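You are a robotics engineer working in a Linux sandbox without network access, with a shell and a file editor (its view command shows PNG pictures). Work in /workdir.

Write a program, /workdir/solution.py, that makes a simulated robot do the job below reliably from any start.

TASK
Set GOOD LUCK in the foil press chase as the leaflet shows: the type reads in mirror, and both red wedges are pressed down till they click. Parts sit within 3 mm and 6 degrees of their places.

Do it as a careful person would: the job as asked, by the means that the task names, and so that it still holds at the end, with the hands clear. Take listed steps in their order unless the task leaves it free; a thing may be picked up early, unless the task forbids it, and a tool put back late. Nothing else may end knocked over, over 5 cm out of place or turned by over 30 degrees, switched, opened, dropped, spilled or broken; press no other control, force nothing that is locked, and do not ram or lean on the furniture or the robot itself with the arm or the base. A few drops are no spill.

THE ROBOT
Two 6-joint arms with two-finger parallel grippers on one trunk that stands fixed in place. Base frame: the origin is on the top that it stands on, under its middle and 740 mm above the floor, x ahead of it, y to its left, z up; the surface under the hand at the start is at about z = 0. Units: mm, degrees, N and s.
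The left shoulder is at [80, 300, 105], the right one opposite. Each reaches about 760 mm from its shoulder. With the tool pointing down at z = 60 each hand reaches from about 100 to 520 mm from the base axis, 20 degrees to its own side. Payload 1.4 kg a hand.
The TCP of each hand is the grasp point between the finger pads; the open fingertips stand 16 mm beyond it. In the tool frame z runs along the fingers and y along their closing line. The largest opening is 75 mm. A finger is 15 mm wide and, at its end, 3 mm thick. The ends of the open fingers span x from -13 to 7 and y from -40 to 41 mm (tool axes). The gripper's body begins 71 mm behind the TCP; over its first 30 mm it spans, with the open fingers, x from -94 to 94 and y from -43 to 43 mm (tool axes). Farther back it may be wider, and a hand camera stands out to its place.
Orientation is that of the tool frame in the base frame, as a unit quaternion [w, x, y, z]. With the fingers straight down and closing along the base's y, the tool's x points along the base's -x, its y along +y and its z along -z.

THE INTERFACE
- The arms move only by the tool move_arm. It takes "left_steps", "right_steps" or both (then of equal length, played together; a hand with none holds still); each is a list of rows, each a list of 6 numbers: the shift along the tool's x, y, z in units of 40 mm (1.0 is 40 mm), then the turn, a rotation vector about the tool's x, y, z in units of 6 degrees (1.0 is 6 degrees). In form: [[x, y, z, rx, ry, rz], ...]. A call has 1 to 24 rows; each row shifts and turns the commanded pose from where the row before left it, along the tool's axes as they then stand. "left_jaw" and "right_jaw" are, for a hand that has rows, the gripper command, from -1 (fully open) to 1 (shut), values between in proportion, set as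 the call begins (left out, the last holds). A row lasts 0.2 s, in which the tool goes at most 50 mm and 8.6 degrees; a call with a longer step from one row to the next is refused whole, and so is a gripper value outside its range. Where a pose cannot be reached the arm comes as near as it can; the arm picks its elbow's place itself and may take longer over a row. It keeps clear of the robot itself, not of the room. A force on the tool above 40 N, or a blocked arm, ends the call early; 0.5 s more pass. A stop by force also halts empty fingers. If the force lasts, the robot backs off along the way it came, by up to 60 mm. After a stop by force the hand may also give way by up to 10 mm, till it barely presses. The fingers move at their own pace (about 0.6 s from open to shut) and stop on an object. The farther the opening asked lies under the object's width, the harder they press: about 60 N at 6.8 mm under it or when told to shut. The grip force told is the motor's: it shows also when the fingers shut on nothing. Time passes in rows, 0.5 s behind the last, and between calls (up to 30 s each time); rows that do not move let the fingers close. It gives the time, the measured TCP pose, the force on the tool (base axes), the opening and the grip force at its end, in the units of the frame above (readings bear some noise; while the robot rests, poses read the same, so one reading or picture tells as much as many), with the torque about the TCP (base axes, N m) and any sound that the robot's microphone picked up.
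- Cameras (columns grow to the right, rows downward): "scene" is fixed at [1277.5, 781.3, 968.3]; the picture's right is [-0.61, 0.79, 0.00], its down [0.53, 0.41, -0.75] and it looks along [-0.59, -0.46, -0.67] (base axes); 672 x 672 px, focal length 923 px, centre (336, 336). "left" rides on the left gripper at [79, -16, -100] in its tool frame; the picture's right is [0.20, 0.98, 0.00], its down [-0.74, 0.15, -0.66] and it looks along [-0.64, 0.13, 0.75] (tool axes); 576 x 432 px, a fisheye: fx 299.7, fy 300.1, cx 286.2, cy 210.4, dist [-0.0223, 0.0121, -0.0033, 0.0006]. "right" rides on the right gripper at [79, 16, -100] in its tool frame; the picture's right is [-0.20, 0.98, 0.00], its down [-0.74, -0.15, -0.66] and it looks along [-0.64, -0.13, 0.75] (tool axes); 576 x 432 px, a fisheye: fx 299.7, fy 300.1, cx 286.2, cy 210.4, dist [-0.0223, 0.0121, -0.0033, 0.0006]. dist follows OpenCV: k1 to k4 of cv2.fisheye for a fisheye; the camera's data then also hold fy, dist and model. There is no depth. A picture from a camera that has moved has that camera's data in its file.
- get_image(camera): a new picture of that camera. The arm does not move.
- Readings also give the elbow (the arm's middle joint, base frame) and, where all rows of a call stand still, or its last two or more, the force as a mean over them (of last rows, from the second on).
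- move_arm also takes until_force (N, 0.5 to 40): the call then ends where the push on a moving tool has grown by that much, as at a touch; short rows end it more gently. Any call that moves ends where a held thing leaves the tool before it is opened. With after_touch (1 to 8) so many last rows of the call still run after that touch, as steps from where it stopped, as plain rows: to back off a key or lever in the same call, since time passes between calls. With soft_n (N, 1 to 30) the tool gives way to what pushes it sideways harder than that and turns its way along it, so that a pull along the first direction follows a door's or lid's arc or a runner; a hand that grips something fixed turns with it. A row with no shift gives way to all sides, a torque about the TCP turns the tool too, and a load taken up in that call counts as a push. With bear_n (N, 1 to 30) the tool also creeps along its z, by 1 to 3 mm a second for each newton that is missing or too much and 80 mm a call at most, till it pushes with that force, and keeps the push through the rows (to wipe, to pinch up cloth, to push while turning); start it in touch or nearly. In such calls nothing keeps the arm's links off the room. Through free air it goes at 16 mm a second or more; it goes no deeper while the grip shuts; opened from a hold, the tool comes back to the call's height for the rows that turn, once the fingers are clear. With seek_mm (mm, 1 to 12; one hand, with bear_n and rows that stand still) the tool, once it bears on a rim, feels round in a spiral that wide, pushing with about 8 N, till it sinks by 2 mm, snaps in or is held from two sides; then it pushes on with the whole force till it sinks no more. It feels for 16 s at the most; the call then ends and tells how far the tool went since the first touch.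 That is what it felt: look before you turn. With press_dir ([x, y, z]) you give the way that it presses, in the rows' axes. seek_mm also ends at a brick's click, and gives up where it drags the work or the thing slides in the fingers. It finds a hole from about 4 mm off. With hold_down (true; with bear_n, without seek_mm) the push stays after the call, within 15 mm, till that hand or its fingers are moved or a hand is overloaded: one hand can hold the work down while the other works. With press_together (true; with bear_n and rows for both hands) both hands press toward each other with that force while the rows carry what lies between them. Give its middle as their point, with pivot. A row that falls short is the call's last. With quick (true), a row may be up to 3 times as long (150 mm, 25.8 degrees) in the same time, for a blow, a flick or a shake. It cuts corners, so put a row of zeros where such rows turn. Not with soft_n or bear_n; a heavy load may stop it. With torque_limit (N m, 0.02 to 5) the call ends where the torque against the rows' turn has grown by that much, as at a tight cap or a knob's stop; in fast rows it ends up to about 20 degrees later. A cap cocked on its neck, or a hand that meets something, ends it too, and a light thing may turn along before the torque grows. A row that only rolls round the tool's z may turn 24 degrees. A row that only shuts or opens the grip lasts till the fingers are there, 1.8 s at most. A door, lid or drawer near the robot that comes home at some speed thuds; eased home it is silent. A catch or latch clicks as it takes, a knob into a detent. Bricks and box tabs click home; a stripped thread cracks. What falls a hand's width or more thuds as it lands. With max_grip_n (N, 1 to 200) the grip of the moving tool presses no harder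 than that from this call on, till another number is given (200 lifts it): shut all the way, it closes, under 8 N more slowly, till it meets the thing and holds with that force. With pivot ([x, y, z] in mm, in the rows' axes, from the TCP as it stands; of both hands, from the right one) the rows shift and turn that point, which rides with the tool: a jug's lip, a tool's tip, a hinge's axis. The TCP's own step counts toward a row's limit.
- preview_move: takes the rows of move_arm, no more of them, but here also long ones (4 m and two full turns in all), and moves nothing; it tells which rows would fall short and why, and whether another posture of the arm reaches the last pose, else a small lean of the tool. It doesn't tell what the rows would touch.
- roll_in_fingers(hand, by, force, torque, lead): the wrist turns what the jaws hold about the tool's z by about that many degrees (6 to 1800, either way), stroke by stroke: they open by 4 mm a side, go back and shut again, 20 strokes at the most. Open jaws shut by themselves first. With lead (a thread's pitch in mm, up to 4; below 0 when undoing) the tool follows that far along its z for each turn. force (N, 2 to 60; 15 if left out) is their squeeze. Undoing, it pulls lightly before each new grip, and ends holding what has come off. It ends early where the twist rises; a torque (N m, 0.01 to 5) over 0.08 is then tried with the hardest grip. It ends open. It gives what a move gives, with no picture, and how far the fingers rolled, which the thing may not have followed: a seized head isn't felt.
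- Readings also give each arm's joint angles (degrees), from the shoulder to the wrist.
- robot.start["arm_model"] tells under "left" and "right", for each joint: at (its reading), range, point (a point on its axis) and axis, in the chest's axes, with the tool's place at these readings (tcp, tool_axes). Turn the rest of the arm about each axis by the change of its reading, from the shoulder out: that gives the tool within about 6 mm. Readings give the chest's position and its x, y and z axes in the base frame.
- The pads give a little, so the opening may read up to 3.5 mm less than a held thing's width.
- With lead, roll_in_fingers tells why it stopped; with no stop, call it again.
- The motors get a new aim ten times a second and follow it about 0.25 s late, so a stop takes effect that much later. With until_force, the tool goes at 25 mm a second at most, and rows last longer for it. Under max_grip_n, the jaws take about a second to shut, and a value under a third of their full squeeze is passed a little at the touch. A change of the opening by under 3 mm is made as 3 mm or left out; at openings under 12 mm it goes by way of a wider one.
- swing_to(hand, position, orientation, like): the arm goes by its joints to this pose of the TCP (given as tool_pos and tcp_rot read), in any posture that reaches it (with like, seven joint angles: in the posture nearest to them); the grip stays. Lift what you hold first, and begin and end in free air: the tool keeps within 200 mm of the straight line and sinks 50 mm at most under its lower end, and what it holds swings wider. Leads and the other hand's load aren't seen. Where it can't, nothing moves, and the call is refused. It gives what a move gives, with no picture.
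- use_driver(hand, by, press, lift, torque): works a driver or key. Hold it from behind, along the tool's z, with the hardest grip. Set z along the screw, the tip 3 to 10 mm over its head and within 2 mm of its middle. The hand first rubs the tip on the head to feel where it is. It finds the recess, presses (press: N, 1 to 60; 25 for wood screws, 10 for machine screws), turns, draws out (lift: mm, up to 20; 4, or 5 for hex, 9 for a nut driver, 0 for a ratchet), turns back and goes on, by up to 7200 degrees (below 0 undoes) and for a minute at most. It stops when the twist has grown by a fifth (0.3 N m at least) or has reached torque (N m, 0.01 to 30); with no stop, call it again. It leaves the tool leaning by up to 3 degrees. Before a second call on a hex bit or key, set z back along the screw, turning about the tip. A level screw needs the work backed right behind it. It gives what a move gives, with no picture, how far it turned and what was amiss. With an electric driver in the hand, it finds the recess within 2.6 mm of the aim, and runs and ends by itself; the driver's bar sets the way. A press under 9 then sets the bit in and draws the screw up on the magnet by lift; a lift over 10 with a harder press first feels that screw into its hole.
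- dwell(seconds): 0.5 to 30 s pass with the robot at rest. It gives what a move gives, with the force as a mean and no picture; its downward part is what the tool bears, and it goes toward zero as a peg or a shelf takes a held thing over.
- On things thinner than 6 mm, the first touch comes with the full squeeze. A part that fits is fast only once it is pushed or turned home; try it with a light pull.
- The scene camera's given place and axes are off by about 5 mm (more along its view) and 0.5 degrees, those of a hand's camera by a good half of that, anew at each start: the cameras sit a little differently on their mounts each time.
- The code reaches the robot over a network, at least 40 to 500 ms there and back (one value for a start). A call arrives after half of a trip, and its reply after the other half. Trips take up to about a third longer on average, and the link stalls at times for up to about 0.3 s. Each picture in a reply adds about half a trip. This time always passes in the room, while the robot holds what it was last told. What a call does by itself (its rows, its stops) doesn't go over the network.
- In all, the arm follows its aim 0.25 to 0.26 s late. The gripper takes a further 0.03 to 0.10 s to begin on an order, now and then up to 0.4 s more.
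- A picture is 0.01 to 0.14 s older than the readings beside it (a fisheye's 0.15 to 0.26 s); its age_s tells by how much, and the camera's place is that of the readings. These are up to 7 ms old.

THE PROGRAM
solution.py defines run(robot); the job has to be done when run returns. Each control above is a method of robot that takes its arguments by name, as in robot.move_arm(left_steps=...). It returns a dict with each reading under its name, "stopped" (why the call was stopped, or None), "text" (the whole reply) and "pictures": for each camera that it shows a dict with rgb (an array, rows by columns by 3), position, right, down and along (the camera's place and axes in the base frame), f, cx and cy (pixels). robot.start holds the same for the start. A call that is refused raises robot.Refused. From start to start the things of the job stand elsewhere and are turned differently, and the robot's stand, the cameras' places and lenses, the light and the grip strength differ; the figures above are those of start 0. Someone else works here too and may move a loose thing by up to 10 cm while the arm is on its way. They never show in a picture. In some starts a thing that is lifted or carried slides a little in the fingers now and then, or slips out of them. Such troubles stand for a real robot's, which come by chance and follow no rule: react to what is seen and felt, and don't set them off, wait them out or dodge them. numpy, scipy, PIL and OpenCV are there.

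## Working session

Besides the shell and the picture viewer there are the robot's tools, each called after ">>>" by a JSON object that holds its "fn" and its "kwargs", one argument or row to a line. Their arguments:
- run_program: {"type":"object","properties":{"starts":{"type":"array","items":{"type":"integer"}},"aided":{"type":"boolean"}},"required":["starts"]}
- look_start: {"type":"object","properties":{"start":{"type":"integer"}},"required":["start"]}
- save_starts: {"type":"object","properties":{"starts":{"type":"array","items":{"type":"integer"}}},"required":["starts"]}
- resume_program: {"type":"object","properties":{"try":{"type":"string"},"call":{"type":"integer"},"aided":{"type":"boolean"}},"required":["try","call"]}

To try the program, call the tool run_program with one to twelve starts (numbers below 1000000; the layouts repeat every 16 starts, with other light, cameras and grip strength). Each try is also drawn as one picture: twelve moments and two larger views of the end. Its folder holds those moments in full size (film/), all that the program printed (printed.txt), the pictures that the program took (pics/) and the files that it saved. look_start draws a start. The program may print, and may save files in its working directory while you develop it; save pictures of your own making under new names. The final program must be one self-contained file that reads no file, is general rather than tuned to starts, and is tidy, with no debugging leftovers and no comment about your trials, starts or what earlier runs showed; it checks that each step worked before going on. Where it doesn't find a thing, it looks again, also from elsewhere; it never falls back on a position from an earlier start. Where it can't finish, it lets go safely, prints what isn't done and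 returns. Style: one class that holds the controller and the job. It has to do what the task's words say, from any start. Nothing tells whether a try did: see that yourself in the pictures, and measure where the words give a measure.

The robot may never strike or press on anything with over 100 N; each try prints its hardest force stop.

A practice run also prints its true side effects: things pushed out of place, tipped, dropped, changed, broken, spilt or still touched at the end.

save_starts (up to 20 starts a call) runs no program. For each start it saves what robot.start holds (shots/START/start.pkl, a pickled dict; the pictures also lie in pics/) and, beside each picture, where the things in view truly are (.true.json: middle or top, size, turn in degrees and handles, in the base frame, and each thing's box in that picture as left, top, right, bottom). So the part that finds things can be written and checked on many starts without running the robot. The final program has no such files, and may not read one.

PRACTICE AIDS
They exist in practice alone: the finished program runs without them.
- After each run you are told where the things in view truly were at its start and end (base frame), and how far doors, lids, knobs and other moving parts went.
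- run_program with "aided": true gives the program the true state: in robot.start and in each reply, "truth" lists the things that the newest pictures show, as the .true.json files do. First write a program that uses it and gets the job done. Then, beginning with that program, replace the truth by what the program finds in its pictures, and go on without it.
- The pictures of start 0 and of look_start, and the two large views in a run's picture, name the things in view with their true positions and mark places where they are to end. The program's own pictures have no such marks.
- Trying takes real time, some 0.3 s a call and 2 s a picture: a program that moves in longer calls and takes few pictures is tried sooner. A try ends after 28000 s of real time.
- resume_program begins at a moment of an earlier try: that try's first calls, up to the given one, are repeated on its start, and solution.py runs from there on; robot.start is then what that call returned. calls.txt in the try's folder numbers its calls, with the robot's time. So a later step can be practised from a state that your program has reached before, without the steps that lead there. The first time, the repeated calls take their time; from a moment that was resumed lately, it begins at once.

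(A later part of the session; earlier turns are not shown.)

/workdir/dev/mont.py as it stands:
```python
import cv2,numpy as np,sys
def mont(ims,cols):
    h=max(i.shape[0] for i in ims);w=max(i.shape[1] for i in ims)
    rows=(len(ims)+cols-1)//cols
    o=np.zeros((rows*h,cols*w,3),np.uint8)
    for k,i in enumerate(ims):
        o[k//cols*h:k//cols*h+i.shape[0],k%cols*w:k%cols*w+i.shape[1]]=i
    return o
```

View /workdir/dev/m0.png

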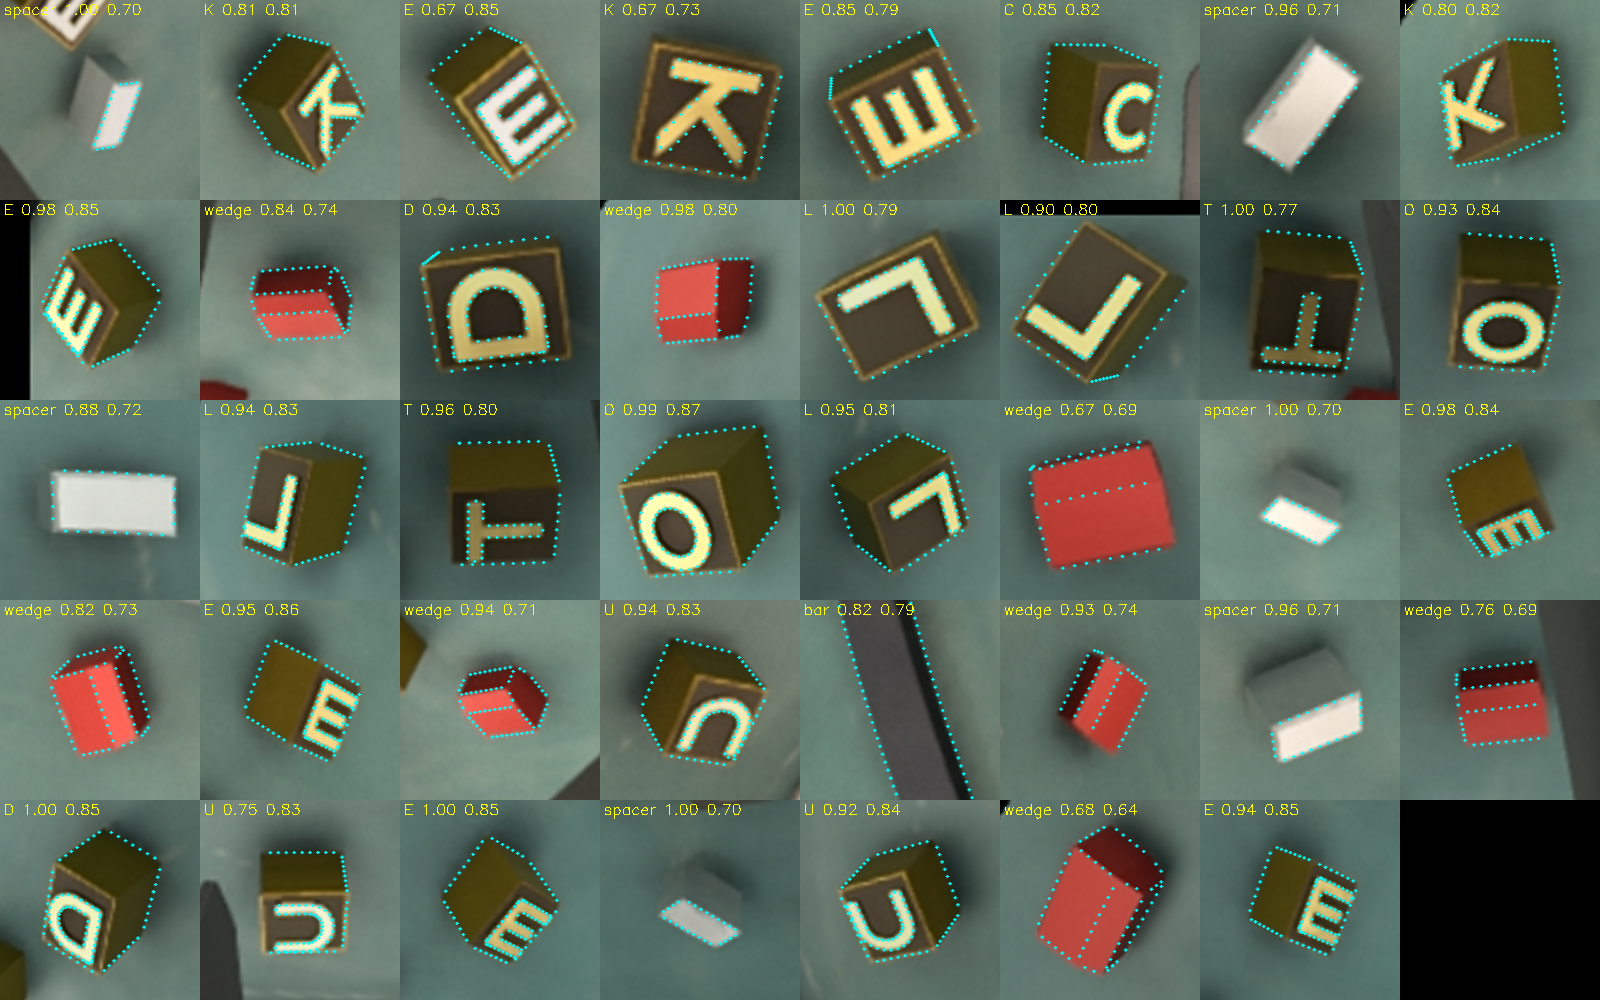

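```bash
cd /workdir && ls -la . src dev runs && cat src/a_geom.py src/c_shapes.py
```

```text
.:
total 44
drwxr-xr-x  8 agent agent 4096 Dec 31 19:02 .
drwxr-xr-x 22 root  root  4096 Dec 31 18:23 ..
drwxr-xr-x  2 agent agent 4096 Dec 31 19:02 dev
drwxr-xr-x  2 agent agent 4096 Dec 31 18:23 pics
drwxr-xr-x  8 agent agent 4096 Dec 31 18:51 runs
drwxr-xr-x 18 agent agent 4096 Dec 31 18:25 shots
-rw-r--r--  1 agent agent 4455 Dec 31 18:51 solution.py
drwxr-xr-x  2 agent agent 4096 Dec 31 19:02 src
drwxr-xr-x  3 agent agent 4096 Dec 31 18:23 start0

dev:
total 272576
drwxr-xr-x 2 agent agent      4096 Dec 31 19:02 .
drwxr-xr-x 8 agent agent      4096 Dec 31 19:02 ..
-rw-r--r-- 1 agent agent      1627 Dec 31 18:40 cam.py
-rw-r--r-- 1 agent agent      1020 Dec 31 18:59 dbg.py
-rw-r--r-- 1 agent agent      3299 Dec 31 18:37 exbase.py
-rw-r--r-- 1 agent agent      2233 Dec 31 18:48 fing.py
-rw-r--r-- 1 agent agent      6785 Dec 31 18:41 fit0.py
-rw-r--r-- 1 agent agent      1812 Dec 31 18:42 kfit.py
-rw-r--r-- 1 agent agent      1473 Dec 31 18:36 kin.py
-rw-r--r-- 1 agent agent      1057 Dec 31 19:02 lib.py
-rw-r--r-- 1 agent agent   1682325 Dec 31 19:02 m0.png
-rw-r--r-- 1 agent agent   3094979 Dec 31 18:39 m1.png
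-rw-r--r-- 1 agent agent   2606771 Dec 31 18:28 m2.png
-rw-r--r-- 1 agent agent   2724617 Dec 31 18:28 m3.png
-rw-r--r-- 1 agent agent       306 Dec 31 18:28 mont.py
-rw-r--r-- 1 agent agent 268904880 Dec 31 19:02 obs12.pkl
-rw-r--r-- 1 agent agent      1171 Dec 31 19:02 p3.py
-rw-r--r-- 1 agent agent      1047 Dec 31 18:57 parts.py
-rw-r--r-- 1 agent agent     15368 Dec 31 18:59 parts007.pkl
-rw-r--r-- 1 agent agent      4210 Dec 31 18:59 parts2.py
-rw-r--r-- 1 agent agent      6602 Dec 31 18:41 poses004.pkl
-rw-r--r-- 1 agent agent      1141 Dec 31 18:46 side.py

runs:
total 32
drwxr-xr-x 8 agent agent 4096 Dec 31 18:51 .
drwxr-xr-x 8 agent agent 4096 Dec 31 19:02 ..
drwxr-xr-x 3 agent agent 4096 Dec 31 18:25 002_start1
drwxr-xr-x 4 agent agent 4096 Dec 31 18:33 003_start12
drwxr-xr-x 4 agent agent 4096 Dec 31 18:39 004_start12
drwxr-xr-x 4 agent agent 4096 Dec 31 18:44 005_start12
drwxr-xr-x 4 agent agent 4096 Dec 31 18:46 006_start12
drwxr-xr-x 4 agent agent 4096 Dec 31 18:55 007_start12

src:
total 32
drwxr-xr-x 2 agent agent 4096 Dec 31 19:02 .
drwxr-xr-x 8 agent agent 4096 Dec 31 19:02 ..
-rw-r--r-- 1 agent agent 2059 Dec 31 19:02 a_geom.py
-rw-r--r-- 1 agent agent 8149 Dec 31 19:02 c_shapes.py
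-rw-r--r-- 1 agent agent 9461 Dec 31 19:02 d_vision.py
"""Sets GOOD LUCK in the foil press chase.

Lengths are in mm and angles in degrees; a pose is a 4 x 4 matrix. The chase's frame lies on the
table under its middle, x towards the spacers' end and y away from the label. A part's frame lies
in the middle of its foot, with the axes that it has when it sits in the chase.
"""
from types import SimpleNamespace as Record

import cv2
import numpy as np
from scipy.spatial import ConvexHull
from scipy.spatial.transform import Rotation

# ---------------------------------------------------------------- poses

X, Y, Z = np.eye(3)


def shift(x=0.0, y=0.0, z=0.0):
    pose = np.eye(4)
    pose[:3, 3] = x, y, z
    return pose


def twist(vector):
    """The pose of a shift (first three numbers) and a rotation vector (last three)."""
    pose = shift(*vector[:3])
    pose[:3, :3] = cv2.Rodrigues(np.radians(np.asarray(vector[3:], float)))[0]
    return pose


def untwist(pose):
    return np.r_[pose[:3, 3], Rotation.from_matrix(pose[:3, :3]).as_rotvec(degrees=True)]


def turn(axis, angle):
    return twist(np.r_[0, 0, 0, axis * angle])


def invert(pose):
    back = np.eye(4)
    back[:3, :3] = pose[:3, :3].T
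    back[:3, 3] = -pose[:3, :3].T @ pose[:3, 3]
    return back


def carry(pose, points):
    return np.asarray(points, float) @ pose[:3, :3].T + pose[:3, 3]


def about(point, pose):
    """The motion `pose`, made about `point` instead of the origin."""
    return shift(*point) @ pose @ shift(*-np.asarray(point, float))


def unit(vectors):
    return vectors / (np.linalg.norm(vectors, axis=-1, keepdims=True) + 1e-12)


def heading(vector):
    return np.degrees(np.arctan2(vector[1], vector[0]))


def gap(first, second):
    """Distance and angle between two poses."""
    step = untwist(invert(first) @ second)
    return np.linalg.norm(step[:3]), np.linalg.norm(step[3:])


def slopes(function, at, step=1e-3):
    """Value and Jacobian of a function."""
    value = function(at)
    return value, np.stack([(function(at + step * way) - value) / step for way in np.eye(len(at))], -1)


# ---------------------------------------------------------------- shapes

# Colour channels; an edge is brighter in its channel on its left.
LIGHT = np.array([1, 1, 1]) / 3
WARM = np.array([0.7, 0, -0.7])
RED = np.array([0.7, -0.7, 0])
NONE = np.zeros(3)

RIM, FLOOR = 16.0, 6.0                   # heights of the chase's top and of its pocket's floor
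OUTER, POCKET, NOTCH = (82.8, 54.25), (58.5, 35.16), (64.9, 9.2)     # half sizes
ROW = 22.1                               # a row's distance from the chase's middle
DEPTH = 25.0                             # of every part, across its row
BODY, FACE = 21.3, 23.0                  # heights of a type block's shoulder and of its letter
STROKE = 3.4


def arc(x, y, half_width, half_height, start, end):
    angles = np.radians(np.linspace(start, end, int(abs(end - start) / 15) + 1))
    return list(np.c_[x + half_width * np.cos(angles), y + half_height * np.sin(angles)])


# Each type block's width, and the middle lines of its mirrored letter.
TYPE = {
    "G": (22.0, [arc(0, 0, 7.6, 7.2, 130, -180), [(-9.2, -0.5), (-0.8, -0.5)]]),
    "O": (23.0, [arc(0, 0, 7.6, 7.2, 0, 360)]),
    "D": (21.0, [[(8.3, 7.1)] + arc(0.6, 0, 7.2, 7.1, 90, 270) + [(8.3, -7.1)], [(6.6, 8.8), (6.6, -8.8)]]),
    "L": (20.0, [[(6, 8.8), (6, -8.8)], [(7.7, -7.1), (-7.7, -7.1)]]),
    "U": (23.0, [[(-7.8, 8.8)] + arc(0, -1, 7.8, 6.2, 180, 360) + [(7.8, 8.8)]]),
    "C": (22.0, [arc(-0.6, 0, 7.8, 7.2, 135, -135)]),
    "K": (24.0, [[(7.5, 8.8), (7.5, -8.8)], [(7.5, -2.5), (-8.3, 8)], [(1.5, 1.5), (-8.3, -8)]]),
    "E": (20.0, [[(6.2, 8.8), (6.2, -8.8)], [(7.9, 7.1), (-7.9, 7.1)], [(7.9, 0), (-6, 0)],
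                 [(7.9, -7.1), (-7.9, -7.1)]]),
    "T": (22.0, [[(-8.7, 7.1), (8.7, 7.1)], [(0, 8.8), (0, -8.8)]]),
}


def edge(start, end, left, right, outline=NONE, crease=NONE, spacing=2.5, margin=1.2):
    """Samples of an edge. Each row: point, direction, the normals of the faces to its left and
    right, and the channel in which it shows with one of them in sight and with both."""
    start, end = np.array(start, float), np.array(end, float)
    length = np.linalg.norm(end - start)
    count = max(1, round((length - 2 * margin) / spacing))
    way = (end - start) / length
    spots = margin + (np.arange(count) + 0.5) / count * (length - 2 * margin)
    return [(start + spot * way, way, left, right, outline, crease) for spot in spots]


def ring(corners):
    return zip(corners, list(corners[1:]) + [corners[0]])


def rectangle(left, right, near, far, z):
    return [(left, near, z), (right, near, z), (right, far, z), (left, far, z)]


def decal(corners, channel):
    return [row for start, end in ring(corners) for row in edge(start, end, Z, Z, crease=channel)]


def solid(corners):
    """A convex body: its corners, and the planes that bound it."""
    corners = np.array(corners, float)
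    return Record(corners=corners, planes=np.unique(ConvexHull(corners).equations.round(6), axis=0))


def box(left, right, near, far, bottom, top):
    return solid(rectangle(left, right, near, far, bottom) + rectangle(left, right, near, far, top))


def part_shape(profile, depth, outline, crease=NONE, extra=(), **traits):
    """A prism along y, from its anticlockwise profile in x and z."""
    near = np.array([(x, -depth / 2, z) for x, z in profile], float)
    far = near + depth * Y
    sides = [np.cross(Y, unit(end - start)) for start, end in ring(near)]
    rows = list(extra)
    for i, side in enumerate(sides):
        j = (i + 1) % len(sides)
        rows += edge(near[i], near[j], -Y, side, outline, crease)
        rows += edge(far[j], far[i], Y, side, outline, crease)
        rows += edge(near[i], far[i], side, sides[i - 1], outline, crease)
    size = np.ptp(np.r_[near, far], axis=0)
    return Record(edges=np.array(rows, float), solids=[solid(np.r_[near, far])], size=size,
                  middle=size[2] / 2 * Z, **traits)


def upright(width, height):
    return [(-width / 2, 0), (width / 2, 0), (width / 2, height), (-width / 2, height)]


def stroke_distance(points, strokes):
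    """How far points lie from the middle lines of a letter; the lines end square."""
    nearest = np.full(len(points), np.inf)
    for stroke in strokes:
        for start, end in zip(np.array(stroke[:-1]), np.array(stroke[1:])):
            way, length = unit(end - start), np.linalg.norm(end - start)
            along = (points - start) @ way
            across = np.abs((points - start) @ [-way[1], way[0]])
            nearest = np.minimum(nearest, np.where(np.abs(along - length / 2) < length / 2 + 0.3, across, np.inf))
    return nearest


def letter_edges(strokes):
    rows = []
    for stroke in strokes:
        line = [np.r_[point, FACE] for point in stroke]
        for run in (line, line[::-1]):
            for start, end in zip(run, run[1:]):
                out = np.cross(unit(end - start), Z) * STROKE / 2
                rows += edge(start + out, end + out, Z, Z, crease=LIGHT, spacing=2, margin=0)
            rows += edge(end + out, end - out, Z, Z, crease=LIGHT)
    rows = np.array(rows, float)
    beside = rows[:, 0] + 0.8 * np.cross(rows[:, 1], Z)
    return rows[stroke_distance(beside[:, :2], strokes) > STROKE / 2 + 0.4]


def chase_shape():
    (ox, oy), (px, py), (nx, ny) = OUTER, POCKET, NOTCH
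    half = [(px, -py), (px, -ny), (nx, -ny), (nx, ny), (px, ny), (px, py)]
    pocket = [(x, y, RIM) for x, y in half + [(-x, -y) for x, y in half]][::-1]
    rows = decal(rectangle(-35.2, 35.2, -50.2, -38.9, RIM + 0.2), LIGHT)
    for y in (ROW, -ROW):
        rows += decal([(-74.2, y - 6.15, RIM + 0.2), (-63, y, RIM + 0.2), (-74.2, y + 6.15, RIM + 0.2)], RED)
    for corners, outline in ((rectangle(-ox, ox, -oy, oy, RIM), RED), (pocket, LIGHT)):
        for start, end in ring(np.array(corners)):
            rows += edge(start, end, Z, np.cross(unit(end - start), Z), outline, LIGHT, spacing=3)
    solids = [box(-ox, ox, -oy, oy, 0, FLOOR)]
    for side in (1, -1):
        solids += [box(-ox, ox, side * py, side * oy, 0, RIM), box(side * nx, side * ox, -oy, oy, 0, RIM),
                   box(side * px, side * ox, ny, oy, 0, RIM), box(side * px, side * ox, -ny, -oy, 0, RIM),
                   box(side * ox, side * 106, -12, 12, 0, 7)]
    return Record(edges=np.array(rows, float), solids=solids, middle=RIM * Z, kind="chase")


# A finger's outline in its own camera: tool x, distance from the pad, tool z.
FINGER = np.array([(6.1, 21.46, -45), (6.07, 7.54, -11.62), (6.02, 2.81, 15.26), (6.02, -0.1, 15.26),
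                   (-7.55, -0.1, 15.26), (-49.9, 2.02, -35)])
TIP = 15.3                               # the fingertips' distance beyond the TCP


def fingers_shape(opening):
    rows, solids = [], []
    for side in (1, -1):
        place = lambda points: (np.array(points, float) + [0, opening / 2, 0]) * [1, side, 1]
        line = place(FINGER)[::side]
        for start, end in zip(line, line[1:]):
            rows += edge(start, end, X, X, crease=-LIGHT, margin=min(3, np.linalg.norm(end - start) / 8))
        solids.append(solid(place(list(FINGER[1:5]) + [(6, 1.2, -11.6), (-31, 1.2, -11.6), (-31, 7.5, -11.6),
                                                       (-7.5, 2.8, TIP)])))
        solids.append(solid(place([FINGER[1], (6, 1.2, -11.6), (-31, 1.2, -11.6), (-31, 7.5, -11.6)]
                                  + [(x, y, z) for x, z in ((7, -46), (7, -60), (-70, -46), (-70, -60))
                                     for y in (2, 23)])))
    solids.append(box(-105, 9, -48, 48, -110, -54))
    return Record(edges=np.array(rows, float), solids=solids, middle=TIP * Z, kind="fingers")


CHASE = chase_shape()
SHAPES = {name: part_shape(upright(width, BODY), DEPTH, WARM, extra=letter_edges(strokes), kind="type")
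          for name, (width, strokes) in TYPE.items()}
SHAPES["block"] = part_shape(upright(22, BODY), DEPTH, WARM, kind="type")
SHAPES["spacer"] = part_shape(upright(12, 19), DEPTH, LIGHT, kind="spacer")
SHAPES["bar"] = part_shape(upright(129, 10), 18, -LIGHT, kind="bar")
SHAPES["wedge"] = part_shape([(-4.4, 0), (4.4, 0), (7, 7), (7, 21), (-7, 21), (-7, 7)], DEPTH, RED, X, kind="wedge")
```

```bash
cd /workdir && cat src/d_vision.py && cat dev/lib.py && cat dev/exbase.py
```

```text
# ---------------------------------------------------------------- pictures


def make_view(picture):
    """A picture with its lens, and the camera's pose as it was read."""
    pose = shift(*picture["position"])
    pose[:3, :3] = Rotation.from_matrix(np.c_[picture["right"], picture["down"], picture["along"]]).as_matrix()
    view = Record(image=picture["rgb"].astype(np.float32), pose=pose, bend=picture.get("dist"), blockers=[],
                  focal=np.array([picture["f"], picture.get("fy", picture["f"])]),
                  centre=np.array([picture["cx"], picture["cy"]]) - 0.5)
    view.clear = np.zeros(view.image.shape[:2], np.uint8)
    view.clear[2:-2, 2:-2] = 1
    if view.bend is not None:
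        rows, columns = np.indices(view.clear.shape)
        view.clear[np.hypot(columns - view.centre[0], rows - view.centre[1]) > 1.02 * view.focal[0]] = 0
    return view


def project(view, points):
    """The pixels of points that are given in the camera's frame."""
    if view.bend is None:
        return points[..., :2] / np.maximum(points[..., 2:], 1) * view.focal + view.centre
    radius = np.hypot(points[..., 0], points[..., 1]) + 1e-9
    angle = np.arctan2(radius, points[..., 2])
    bent = angle * np.polyval(np.r_[view.bend[::-1], 1], np.minimum(angle, 1.5) ** 2)
    return points[..., :2] * (bent / radius)[..., None] * view.focal + view.centre


def sight_lines(view, pixels):
    """The directions, in the camera's frame, in which pixels look."""
    flat = (np.asarray(pixels, float) - view.centre) / view.focal
    if view.bend is None:
        return unit(np.concatenate([flat, np.ones_like(flat[..., :1])], -1))
    bent = angle = np.linalg.norm(flat, axis=-1, keepdims=True)
    for _ in range(4):
        angle = bent / np.polyval(np.r_[view.bend[::-1], 1], angle ** 2)
    return np.concatenate([unit(flat) * np.sin(angle), np.cos(angle)], -1)


def pixels_of(view, pose, points):
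    return project(view, carry(invert(view.pose) @ pose, points))


def ground_point(view, pixel, height):
    way = view.pose[:3, :3] @ sight_lines(view, pixel)
    return view.pose[:3, 3] + way * (height - view.pose[2, 3]) / min(way[2], -1e-3)


def sample(image, pixels, mode=cv2.INTER_CUBIC):
    grid = pixels.reshape(len(pixels), -1, 2).astype(np.float32)
    return cv2.remap(image, grid, None, mode).reshape(pixels.shape[:-1] + image.shape[2:])


def silhouette(view, pose, solids, grow=0):
    """The mask of the pixels that solids cover."""
    mask = np.zeros(view.clear.shape, np.uint8)
    shares = np.linspace(0, 1, 7)[:, None, None, None]
    for body in solids:
        points = (shares * body.corners[:, None] + (1 - shares) * body.corners).reshape(-1, 3)
        points = carry(invert(view.pose) @ pose, points)
        pixels = project(view, points[points[:, 2] > 1]).clip(-3000, 3000)
        if len(pixels) > 2:
            cv2.fillConvexPoly(mask, cv2.convexHull(pixels.round().astype(np.int32)), 1)
    return cv2.dilate(mask, np.ones((2 * grow + 1,) * 2, np.uint8))


def is_hidden(eye, points, solids, margin):
    """Whether the lines from the eye to the points pass through solids grown by the margin."""
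    hidden = np.zeros(len(points), bool)
    for body in solids:
        room = margin - body.planes[:, 3] - body.planes[:, :3] @ eye
        rate = (points - eye) @ body.planes[:, :3].T + 1e-9
        enter = np.where(rate < 0, room / rate, 0).max(1)
        hidden |= np.maximum(enter, 0) < np.minimum(np.where(rate > 0, room / rate, 1).min(1), 1)
    return hidden


def visible_edges(view, shape, pose, others=()):
    """The edge samples that the view shows: points, pixels, normals in the picture, channels."""
    points, ways, left, right, outline, crease = shape.edges.transpose(1, 0, 2)
    eye = carry(invert(pose), view.pose[:3, 3])
    sight = unit(eye - points)
    on_left, on_right = (left * sight).sum(1), (right * sight).sum(1)
    both = np.minimum(on_left, on_right) > 0.1
    single = (np.minimum(on_left, on_right) < 0) & (np.maximum(on_left, on_right) > 0.1)
    channels = crease * both[:, None] + outline * (single * np.sign(on_left))[:, None]
    if shape.kind == "spacer":           # its sides mirror the table: only the upper face stands out
        channels = outline * (1.0 * (left @ pose[2, :3] > 0.7) - (right @ pose[2, :3] > 0.7))[:, None]
    shown = channels.any(1)
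    if shape.kind == "chase":
        shown &= ~is_hidden(eye, points, shape.solids, -0.05)
    for other_pose, solids in list(others) + ([] if shape.kind == "fingers" else view.blockers):
        back = invert(other_pose)
        shown &= ~is_hidden(carry(back, view.pose[:3, 3]), carry(back @ pose, points), solids, 0.7)
    pixels = pixels_of(view, pose, points)
    shown &= sample(view.clear, pixels[None], cv2.INTER_NEAREST)[0] > 0
    along = unit(pixels_of(view, pose, points + 0.3 * ways) - pixels)[shown]
    return Record(points=points[shown], pixels=pixels[shown], normals=along[:, ::-1] * [1, -1],
                  channels=channels[shown], either=(both & (shape.kind == "wedge"))[shown],
                  share=shown.sum() / max(1, channels.any(1).sum()))


def contrast(edges, across):
    """How well colour steps (edge, ..., colour) across the edges agree with their channels."""
    step = np.einsum("e...c,ec->e...", across, edges.channels.astype(np.float32))
    step[edges.either] = np.abs(step[edges.either])
    return step


def search(view, shape, poses, radius, others=(), stride=1):
    """Slides each pose's edges over the picture. Returns (score, pose) pairs, the best first."""
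    if not hasattr(view, "slope"):
        smooth = cv2.GaussianBlur(view.image, (0, 0), 1.0)
        view.slope = [cv2.Sobel(smooth, -1, *order) / 4 * view.clear[..., None] for order in ((1, 0), (0, 1))]
    steps = np.arange(-(radius // stride), radius // stride + 1) * stride
    offsets = np.stack(np.meshgrid(steps, steps), -1).reshape(-1, 2)
    found = []
    for pose in poses:
        edges = visible_edges(view, shape, pose, others)
        if len(edges.points) < 8:
            continue
        spots = edges.pixels[:, None] + offsets
        by_x, by_y = (contrast(edges, sample(slope, spots, cv2.INTER_LINEAR)) for slope in view.slope)
        step = by_x * edges.normals[:, :1] + by_y * edges.normals[:, 1:]
        step[edges.either] = np.abs(step[edges.either])
        scores = (step * np.abs(step) / (by_x ** 2 + by_y ** 2 + 25)).sum(0) / (len(step) + 10)
        middle = carry(pose, shape.middle)
        pixel = pixels_of(view, pose, shape.middle) + offsets[scores.argmax()]
        if shape.kind == "fingers" or view.pose[2, 3] < 60:
            eye = view.pose[:3, 3]
            moved = eye + view.pose[:3, :3] @ sight_lines(view, pixel) * np.linalg.norm(middle - eye)
        else:
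            moved = ground_point(view, pixel, middle[2])
        found.append((scores.max(), shift(*moved - middle) @ pose))
    return sorted(found, key=lambda hit: -hit[0])


def find_edges(view, edges, reach):
    """Looks across each edge sample for its step. Returns the offsets and whether there is one."""
    steps = np.arange(-reach - 1, reach + 1.01, 0.5)
    along = edges.normals[:, ::-1] * [-1, 1]
    spots = (edges.pixels[:, None, None] + edges.normals[:, None, None] * steps[:, None, None]
             + along[:, None, None] * np.array([-1.5, -0.5, 0.5, 1.5])[:, None])
    profile = sample(view.image, spots).mean(2)
    rise = contrast(edges, profile[:, 2:] - profile[:, :-2])
    before, here, after = rise[:, :-2], rise[:, 1:-1], rise[:, 2:]
    worth = here * np.exp(-(steps[2:-2] / reach) ** 2) * (here >= np.maximum(before, after))
    best = np.arange(len(rise)), worth.argmax(1)
    fine = (before - after)[best] / (2 * (before - 2 * here + after)[best] - 1e-9)
    offsets = steps[2:-2][best[1]] + 0.5 * fine.clip(-1, 1)
    inside = sample(view.clear, (edges.pixels + edges.normals * offsets[:, None])[None], cv2.INTER_NEAREST)[0] > 0
    return offsets, (worth.max(1) > 3) & inside


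def refine(view, shape, pose, spread, prior=None, axes=np.eye(4), others=(), reaches=(4, 3, 2, 2)):
    """Fits a pose to the picture's edges. It may leave the prior by about `spread`: three shifts
    along the given axes and three turns round them, through the shape's middle."""
    prior = pose if prior is None else prior
    pivot = shift(*carry(prior, shape.middle) - axes[:3, 3]) @ axes
    back = invert(pivot) @ prior
    state = untwist(invert(pivot) @ pose @ invert(back))
    firmness = np.diag(1 / np.square(spread))
    for reach in reaches:
        edges = visible_edges(view, shape, pose, others)
        if len(edges.points) < 8:
            return None
        offsets, seen = find_edges(view, edges, reach)

        def misses(at):
            return ((pixels_of(view, pivot @ twist(at) @ back, edges.points) - edges.pixels)
                    * edges.normals).sum(1) - offsets

        for _ in range(3):
            miss, jacobian = slopes(misses, state)
            weights = seen / (1 + (miss / (reach / 5)) ** 2) / 0.7 ** 2
            normal = jacobian.T @ (jacobian * weights[:, None]) + firmness
            state = state - np.linalg.solve(normal, jacobian.T @ (weights * miss) + firmness @ state)
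        pose = pivot @ twist(state) @ back
    agree = seen & (np.abs(misses(state)) < 0.7)
    return Record(pose=pose, change=state, covariance=np.linalg.inv(normal), quality=agree.mean(),
                  count=agree.sum(), share=edges.share)

import glob,pickle,json,sys
sys.path.insert(0,'/workdir/dev')
from mont import mont
for _f in sorted(glob.glob('/workdir/src/[a-d]_*.py')): exec(compile(open(_f).read(),_f,'exec'))
np.set_printoptions(precision=2,suppress=True,linewidth=170)
def crop(view,pose,shape,r=50,s=4,draw=True,others=(),txt=None):
    c=pixels_of(view,pose,shape.middle);o=np.round(c-r).astype(int)
    M=np.float32([[s,0,(-o[0]+.5)*s-.5],[0,s,(-o[1]+.5)*s-.5]])
    im=cv2.warpAffine(view.image,M,(int(2*r*s),int(2*r*s)),flags=cv2.INTER_CUBIC).clip(0,255).astype(np.uint8)[:,:,::-1].copy()
    if draw:
        for a in visible_edges(view,shape,pose,others).pixels: cv2.circle(im,tuple(np.round(((a-o+.5)*s-.5)*16).astype(int)),16,(255,255,0),-1,cv2.LINE_AA,4)
    if txt: cv2.putText(im,txt,(3,14),0,.5,(0,255,255))
    return im
def truth_name(t):
    n=t['name'].split();return n[1].upper() if n[0]=='letter' else n[-1]
def truth_pose(t):
    T=shift(*t['centre'][:2])@turn(Z,t['yaw'])
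    return T@shift(10.5,0,7)@turn(Y,-90) if truth_name(t)=='wedge' and t['tilt']>45 else T
import numpy as np, pickle
from scipy.spatial.transform import Rotation as Rot
def q2R(q): return Rot.from_quat([q[1],q[2],q[3],q[0]]).as_matrix()
DOWN=np.diag([-1.,1,-1])
def Rz(a): return Rot.from_euler('z',a,degrees=True).as_matrix()
def Ry(a): return Rot.from_euler('y',a,degrees=True).as_matrix()
def Rx(a): return Rot.from_euler('x',a,degrees=True).as_matrix()
SG={'left':1,'right':-1}
LO=np.array([-148,-88,2,-88,2,-118.]);HI=np.array([173,118,175,88,178,118.])
def fk(h,q,full=False):
    s=SG[h]
    R1=Rz(-s*q[0]); S=np.array([60,300*s,105.])+R1@[20,0,0]
    R2=R1@Ry(q[1]); E=S+R2@[0,0,264]
    R3=R2@Ry(q[2]-90); F=E+R3@[245,0,60]
    R4=R3@Ry(q[3]-90); W=F+R4@[0,0,-74]
    R=R4@Rx(s*(q[4]-90))@Rz(s*q[5])@DOWN
    p=W+R@[44,0,166.25]
    return (p,R,[S,E,F,W]) if full else (p,R)
def ik(h,p,R,margin=0):
    s=SG[h]; W=np.array(p,float)-R@[44,0,166.25]-[60,300*s,105]
    az=np.degrees(np.arctan2(W[1],W[0])); L=Rz(-az)@R@DOWN
    a,b,c=Rot.from_matrix(L).as_euler('YXZ',degrees=True)
    F=np.array([np.hypot(W[0],W[1])-20,0,W[2]])-Ry(a)@[0,0,-74]
    d=np.hypot(F[0],F[2]); l2=np.hypot(245,60)
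    ce=(d*d-264**2-l2**2)/(2*264*l2)
    if abs(ce)>1: return None
    e=np.arccos(ce); q2=np.degrees(np.arctan2(F[0],F[2])-np.arctan2(l2*np.sin(e),264+l2*np.cos(e)))
    q3=np.degrees(e+np.arctan2(60,245))
    q=np.array([-s*az,q2,q3,a-q2-q3+180,s*b+90,s*c])
    return q if np.all(q>=LO+margin) and np.all(q<=HI-margin) else None
def rows(p0,R0,p1,R1,step=40,ang=7):
    rv=Rot.from_matrix(R0.T@R1).as_rotvec()
    n=max(1,int(np.ceil(max(np.linalg.norm(p1-p0)/step,np.degrees(np.linalg.norm(rv))/ang))))
    out=[];R=R0
    for i in range(n):
        out.append([float(v) for v in list(R.T@(p1-p0)/n/40)+list(np.degrees(rv)/n/6)])
        R=R@Rot.from_rotvec(rv/n).as_matrix()
    return out
class X:
    def __init__(s,robot):
        s.r=robot; s.last=robot.start; s.log=[]; s.moves=[]
        s.cmd={h:s.pose(h) for h in SG}
    def pose(s,h): return np.array(s.last[h+'_tool_pos']),q2R(s.last[h+'_tcp_rot'])
    def send(s,h,rs,**k):
        for i in range(0,len(rs),24):
            s.last=s.r.move_arm(**{h+'_steps':rs[i:i+24]},**k)
        p,R=s.pose(h); pc,Rc=s.cmd[h]
        s.moves.append((h,s.cmd[h],{a:b for a,b in s.last.items() if a!='truth'}))
        print('go',h,np.round(pc,1),'err',np.round(p-pc,1),np.round(np.degrees(Rot.from_matrix(R@Rc.T).as_rotvec()),1),s.last[h+'_wrist_force'],s.last[h+'_opening'],s.last['stopped'],s.last['clock'],s.last.get('sound',''))
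    def line(s,h,p,R,step=40,**k):
        rs=rows(*s.cmd[h],np.array(p,float),R,step); s.cmd[h]=(np.array(p,float),R); s.send(h,rs,**k)
    def go(s,h,p,R,**k):
        q0=ik(h,*s.cmd[h],margin=-5);q1=ik(h,p,R,2)
        if q1 is None: print('no ik',h,p); return False
        n=int(np.abs(q1-q0).max()/5)+1; rs=[]; c=s.cmd[h]
        for i in range(1,n+1):
            d=fk(h,q0+(q1-q0)*i/n); rs+=rows(*c,*d); c=d
        s.cmd[h]=c; s.send(h,rs,**k); return True
    def pic(s,c,tag=None):
        r=s.r.get_image(camera=c); s.log.append(dict(cam=c,tag=tag,read={a:b for a,b in s.last.items() if a!='truth'},pic=r['pictures'][c],truth=r.get('truth'),cmd=dict(s.cmd))); return r
    def save(s): pickle.dump(dict(log=s.log,moves=s.moves,start={a:b for a,b in s.r.start.items()}),open('log.pkl','wb'))
```

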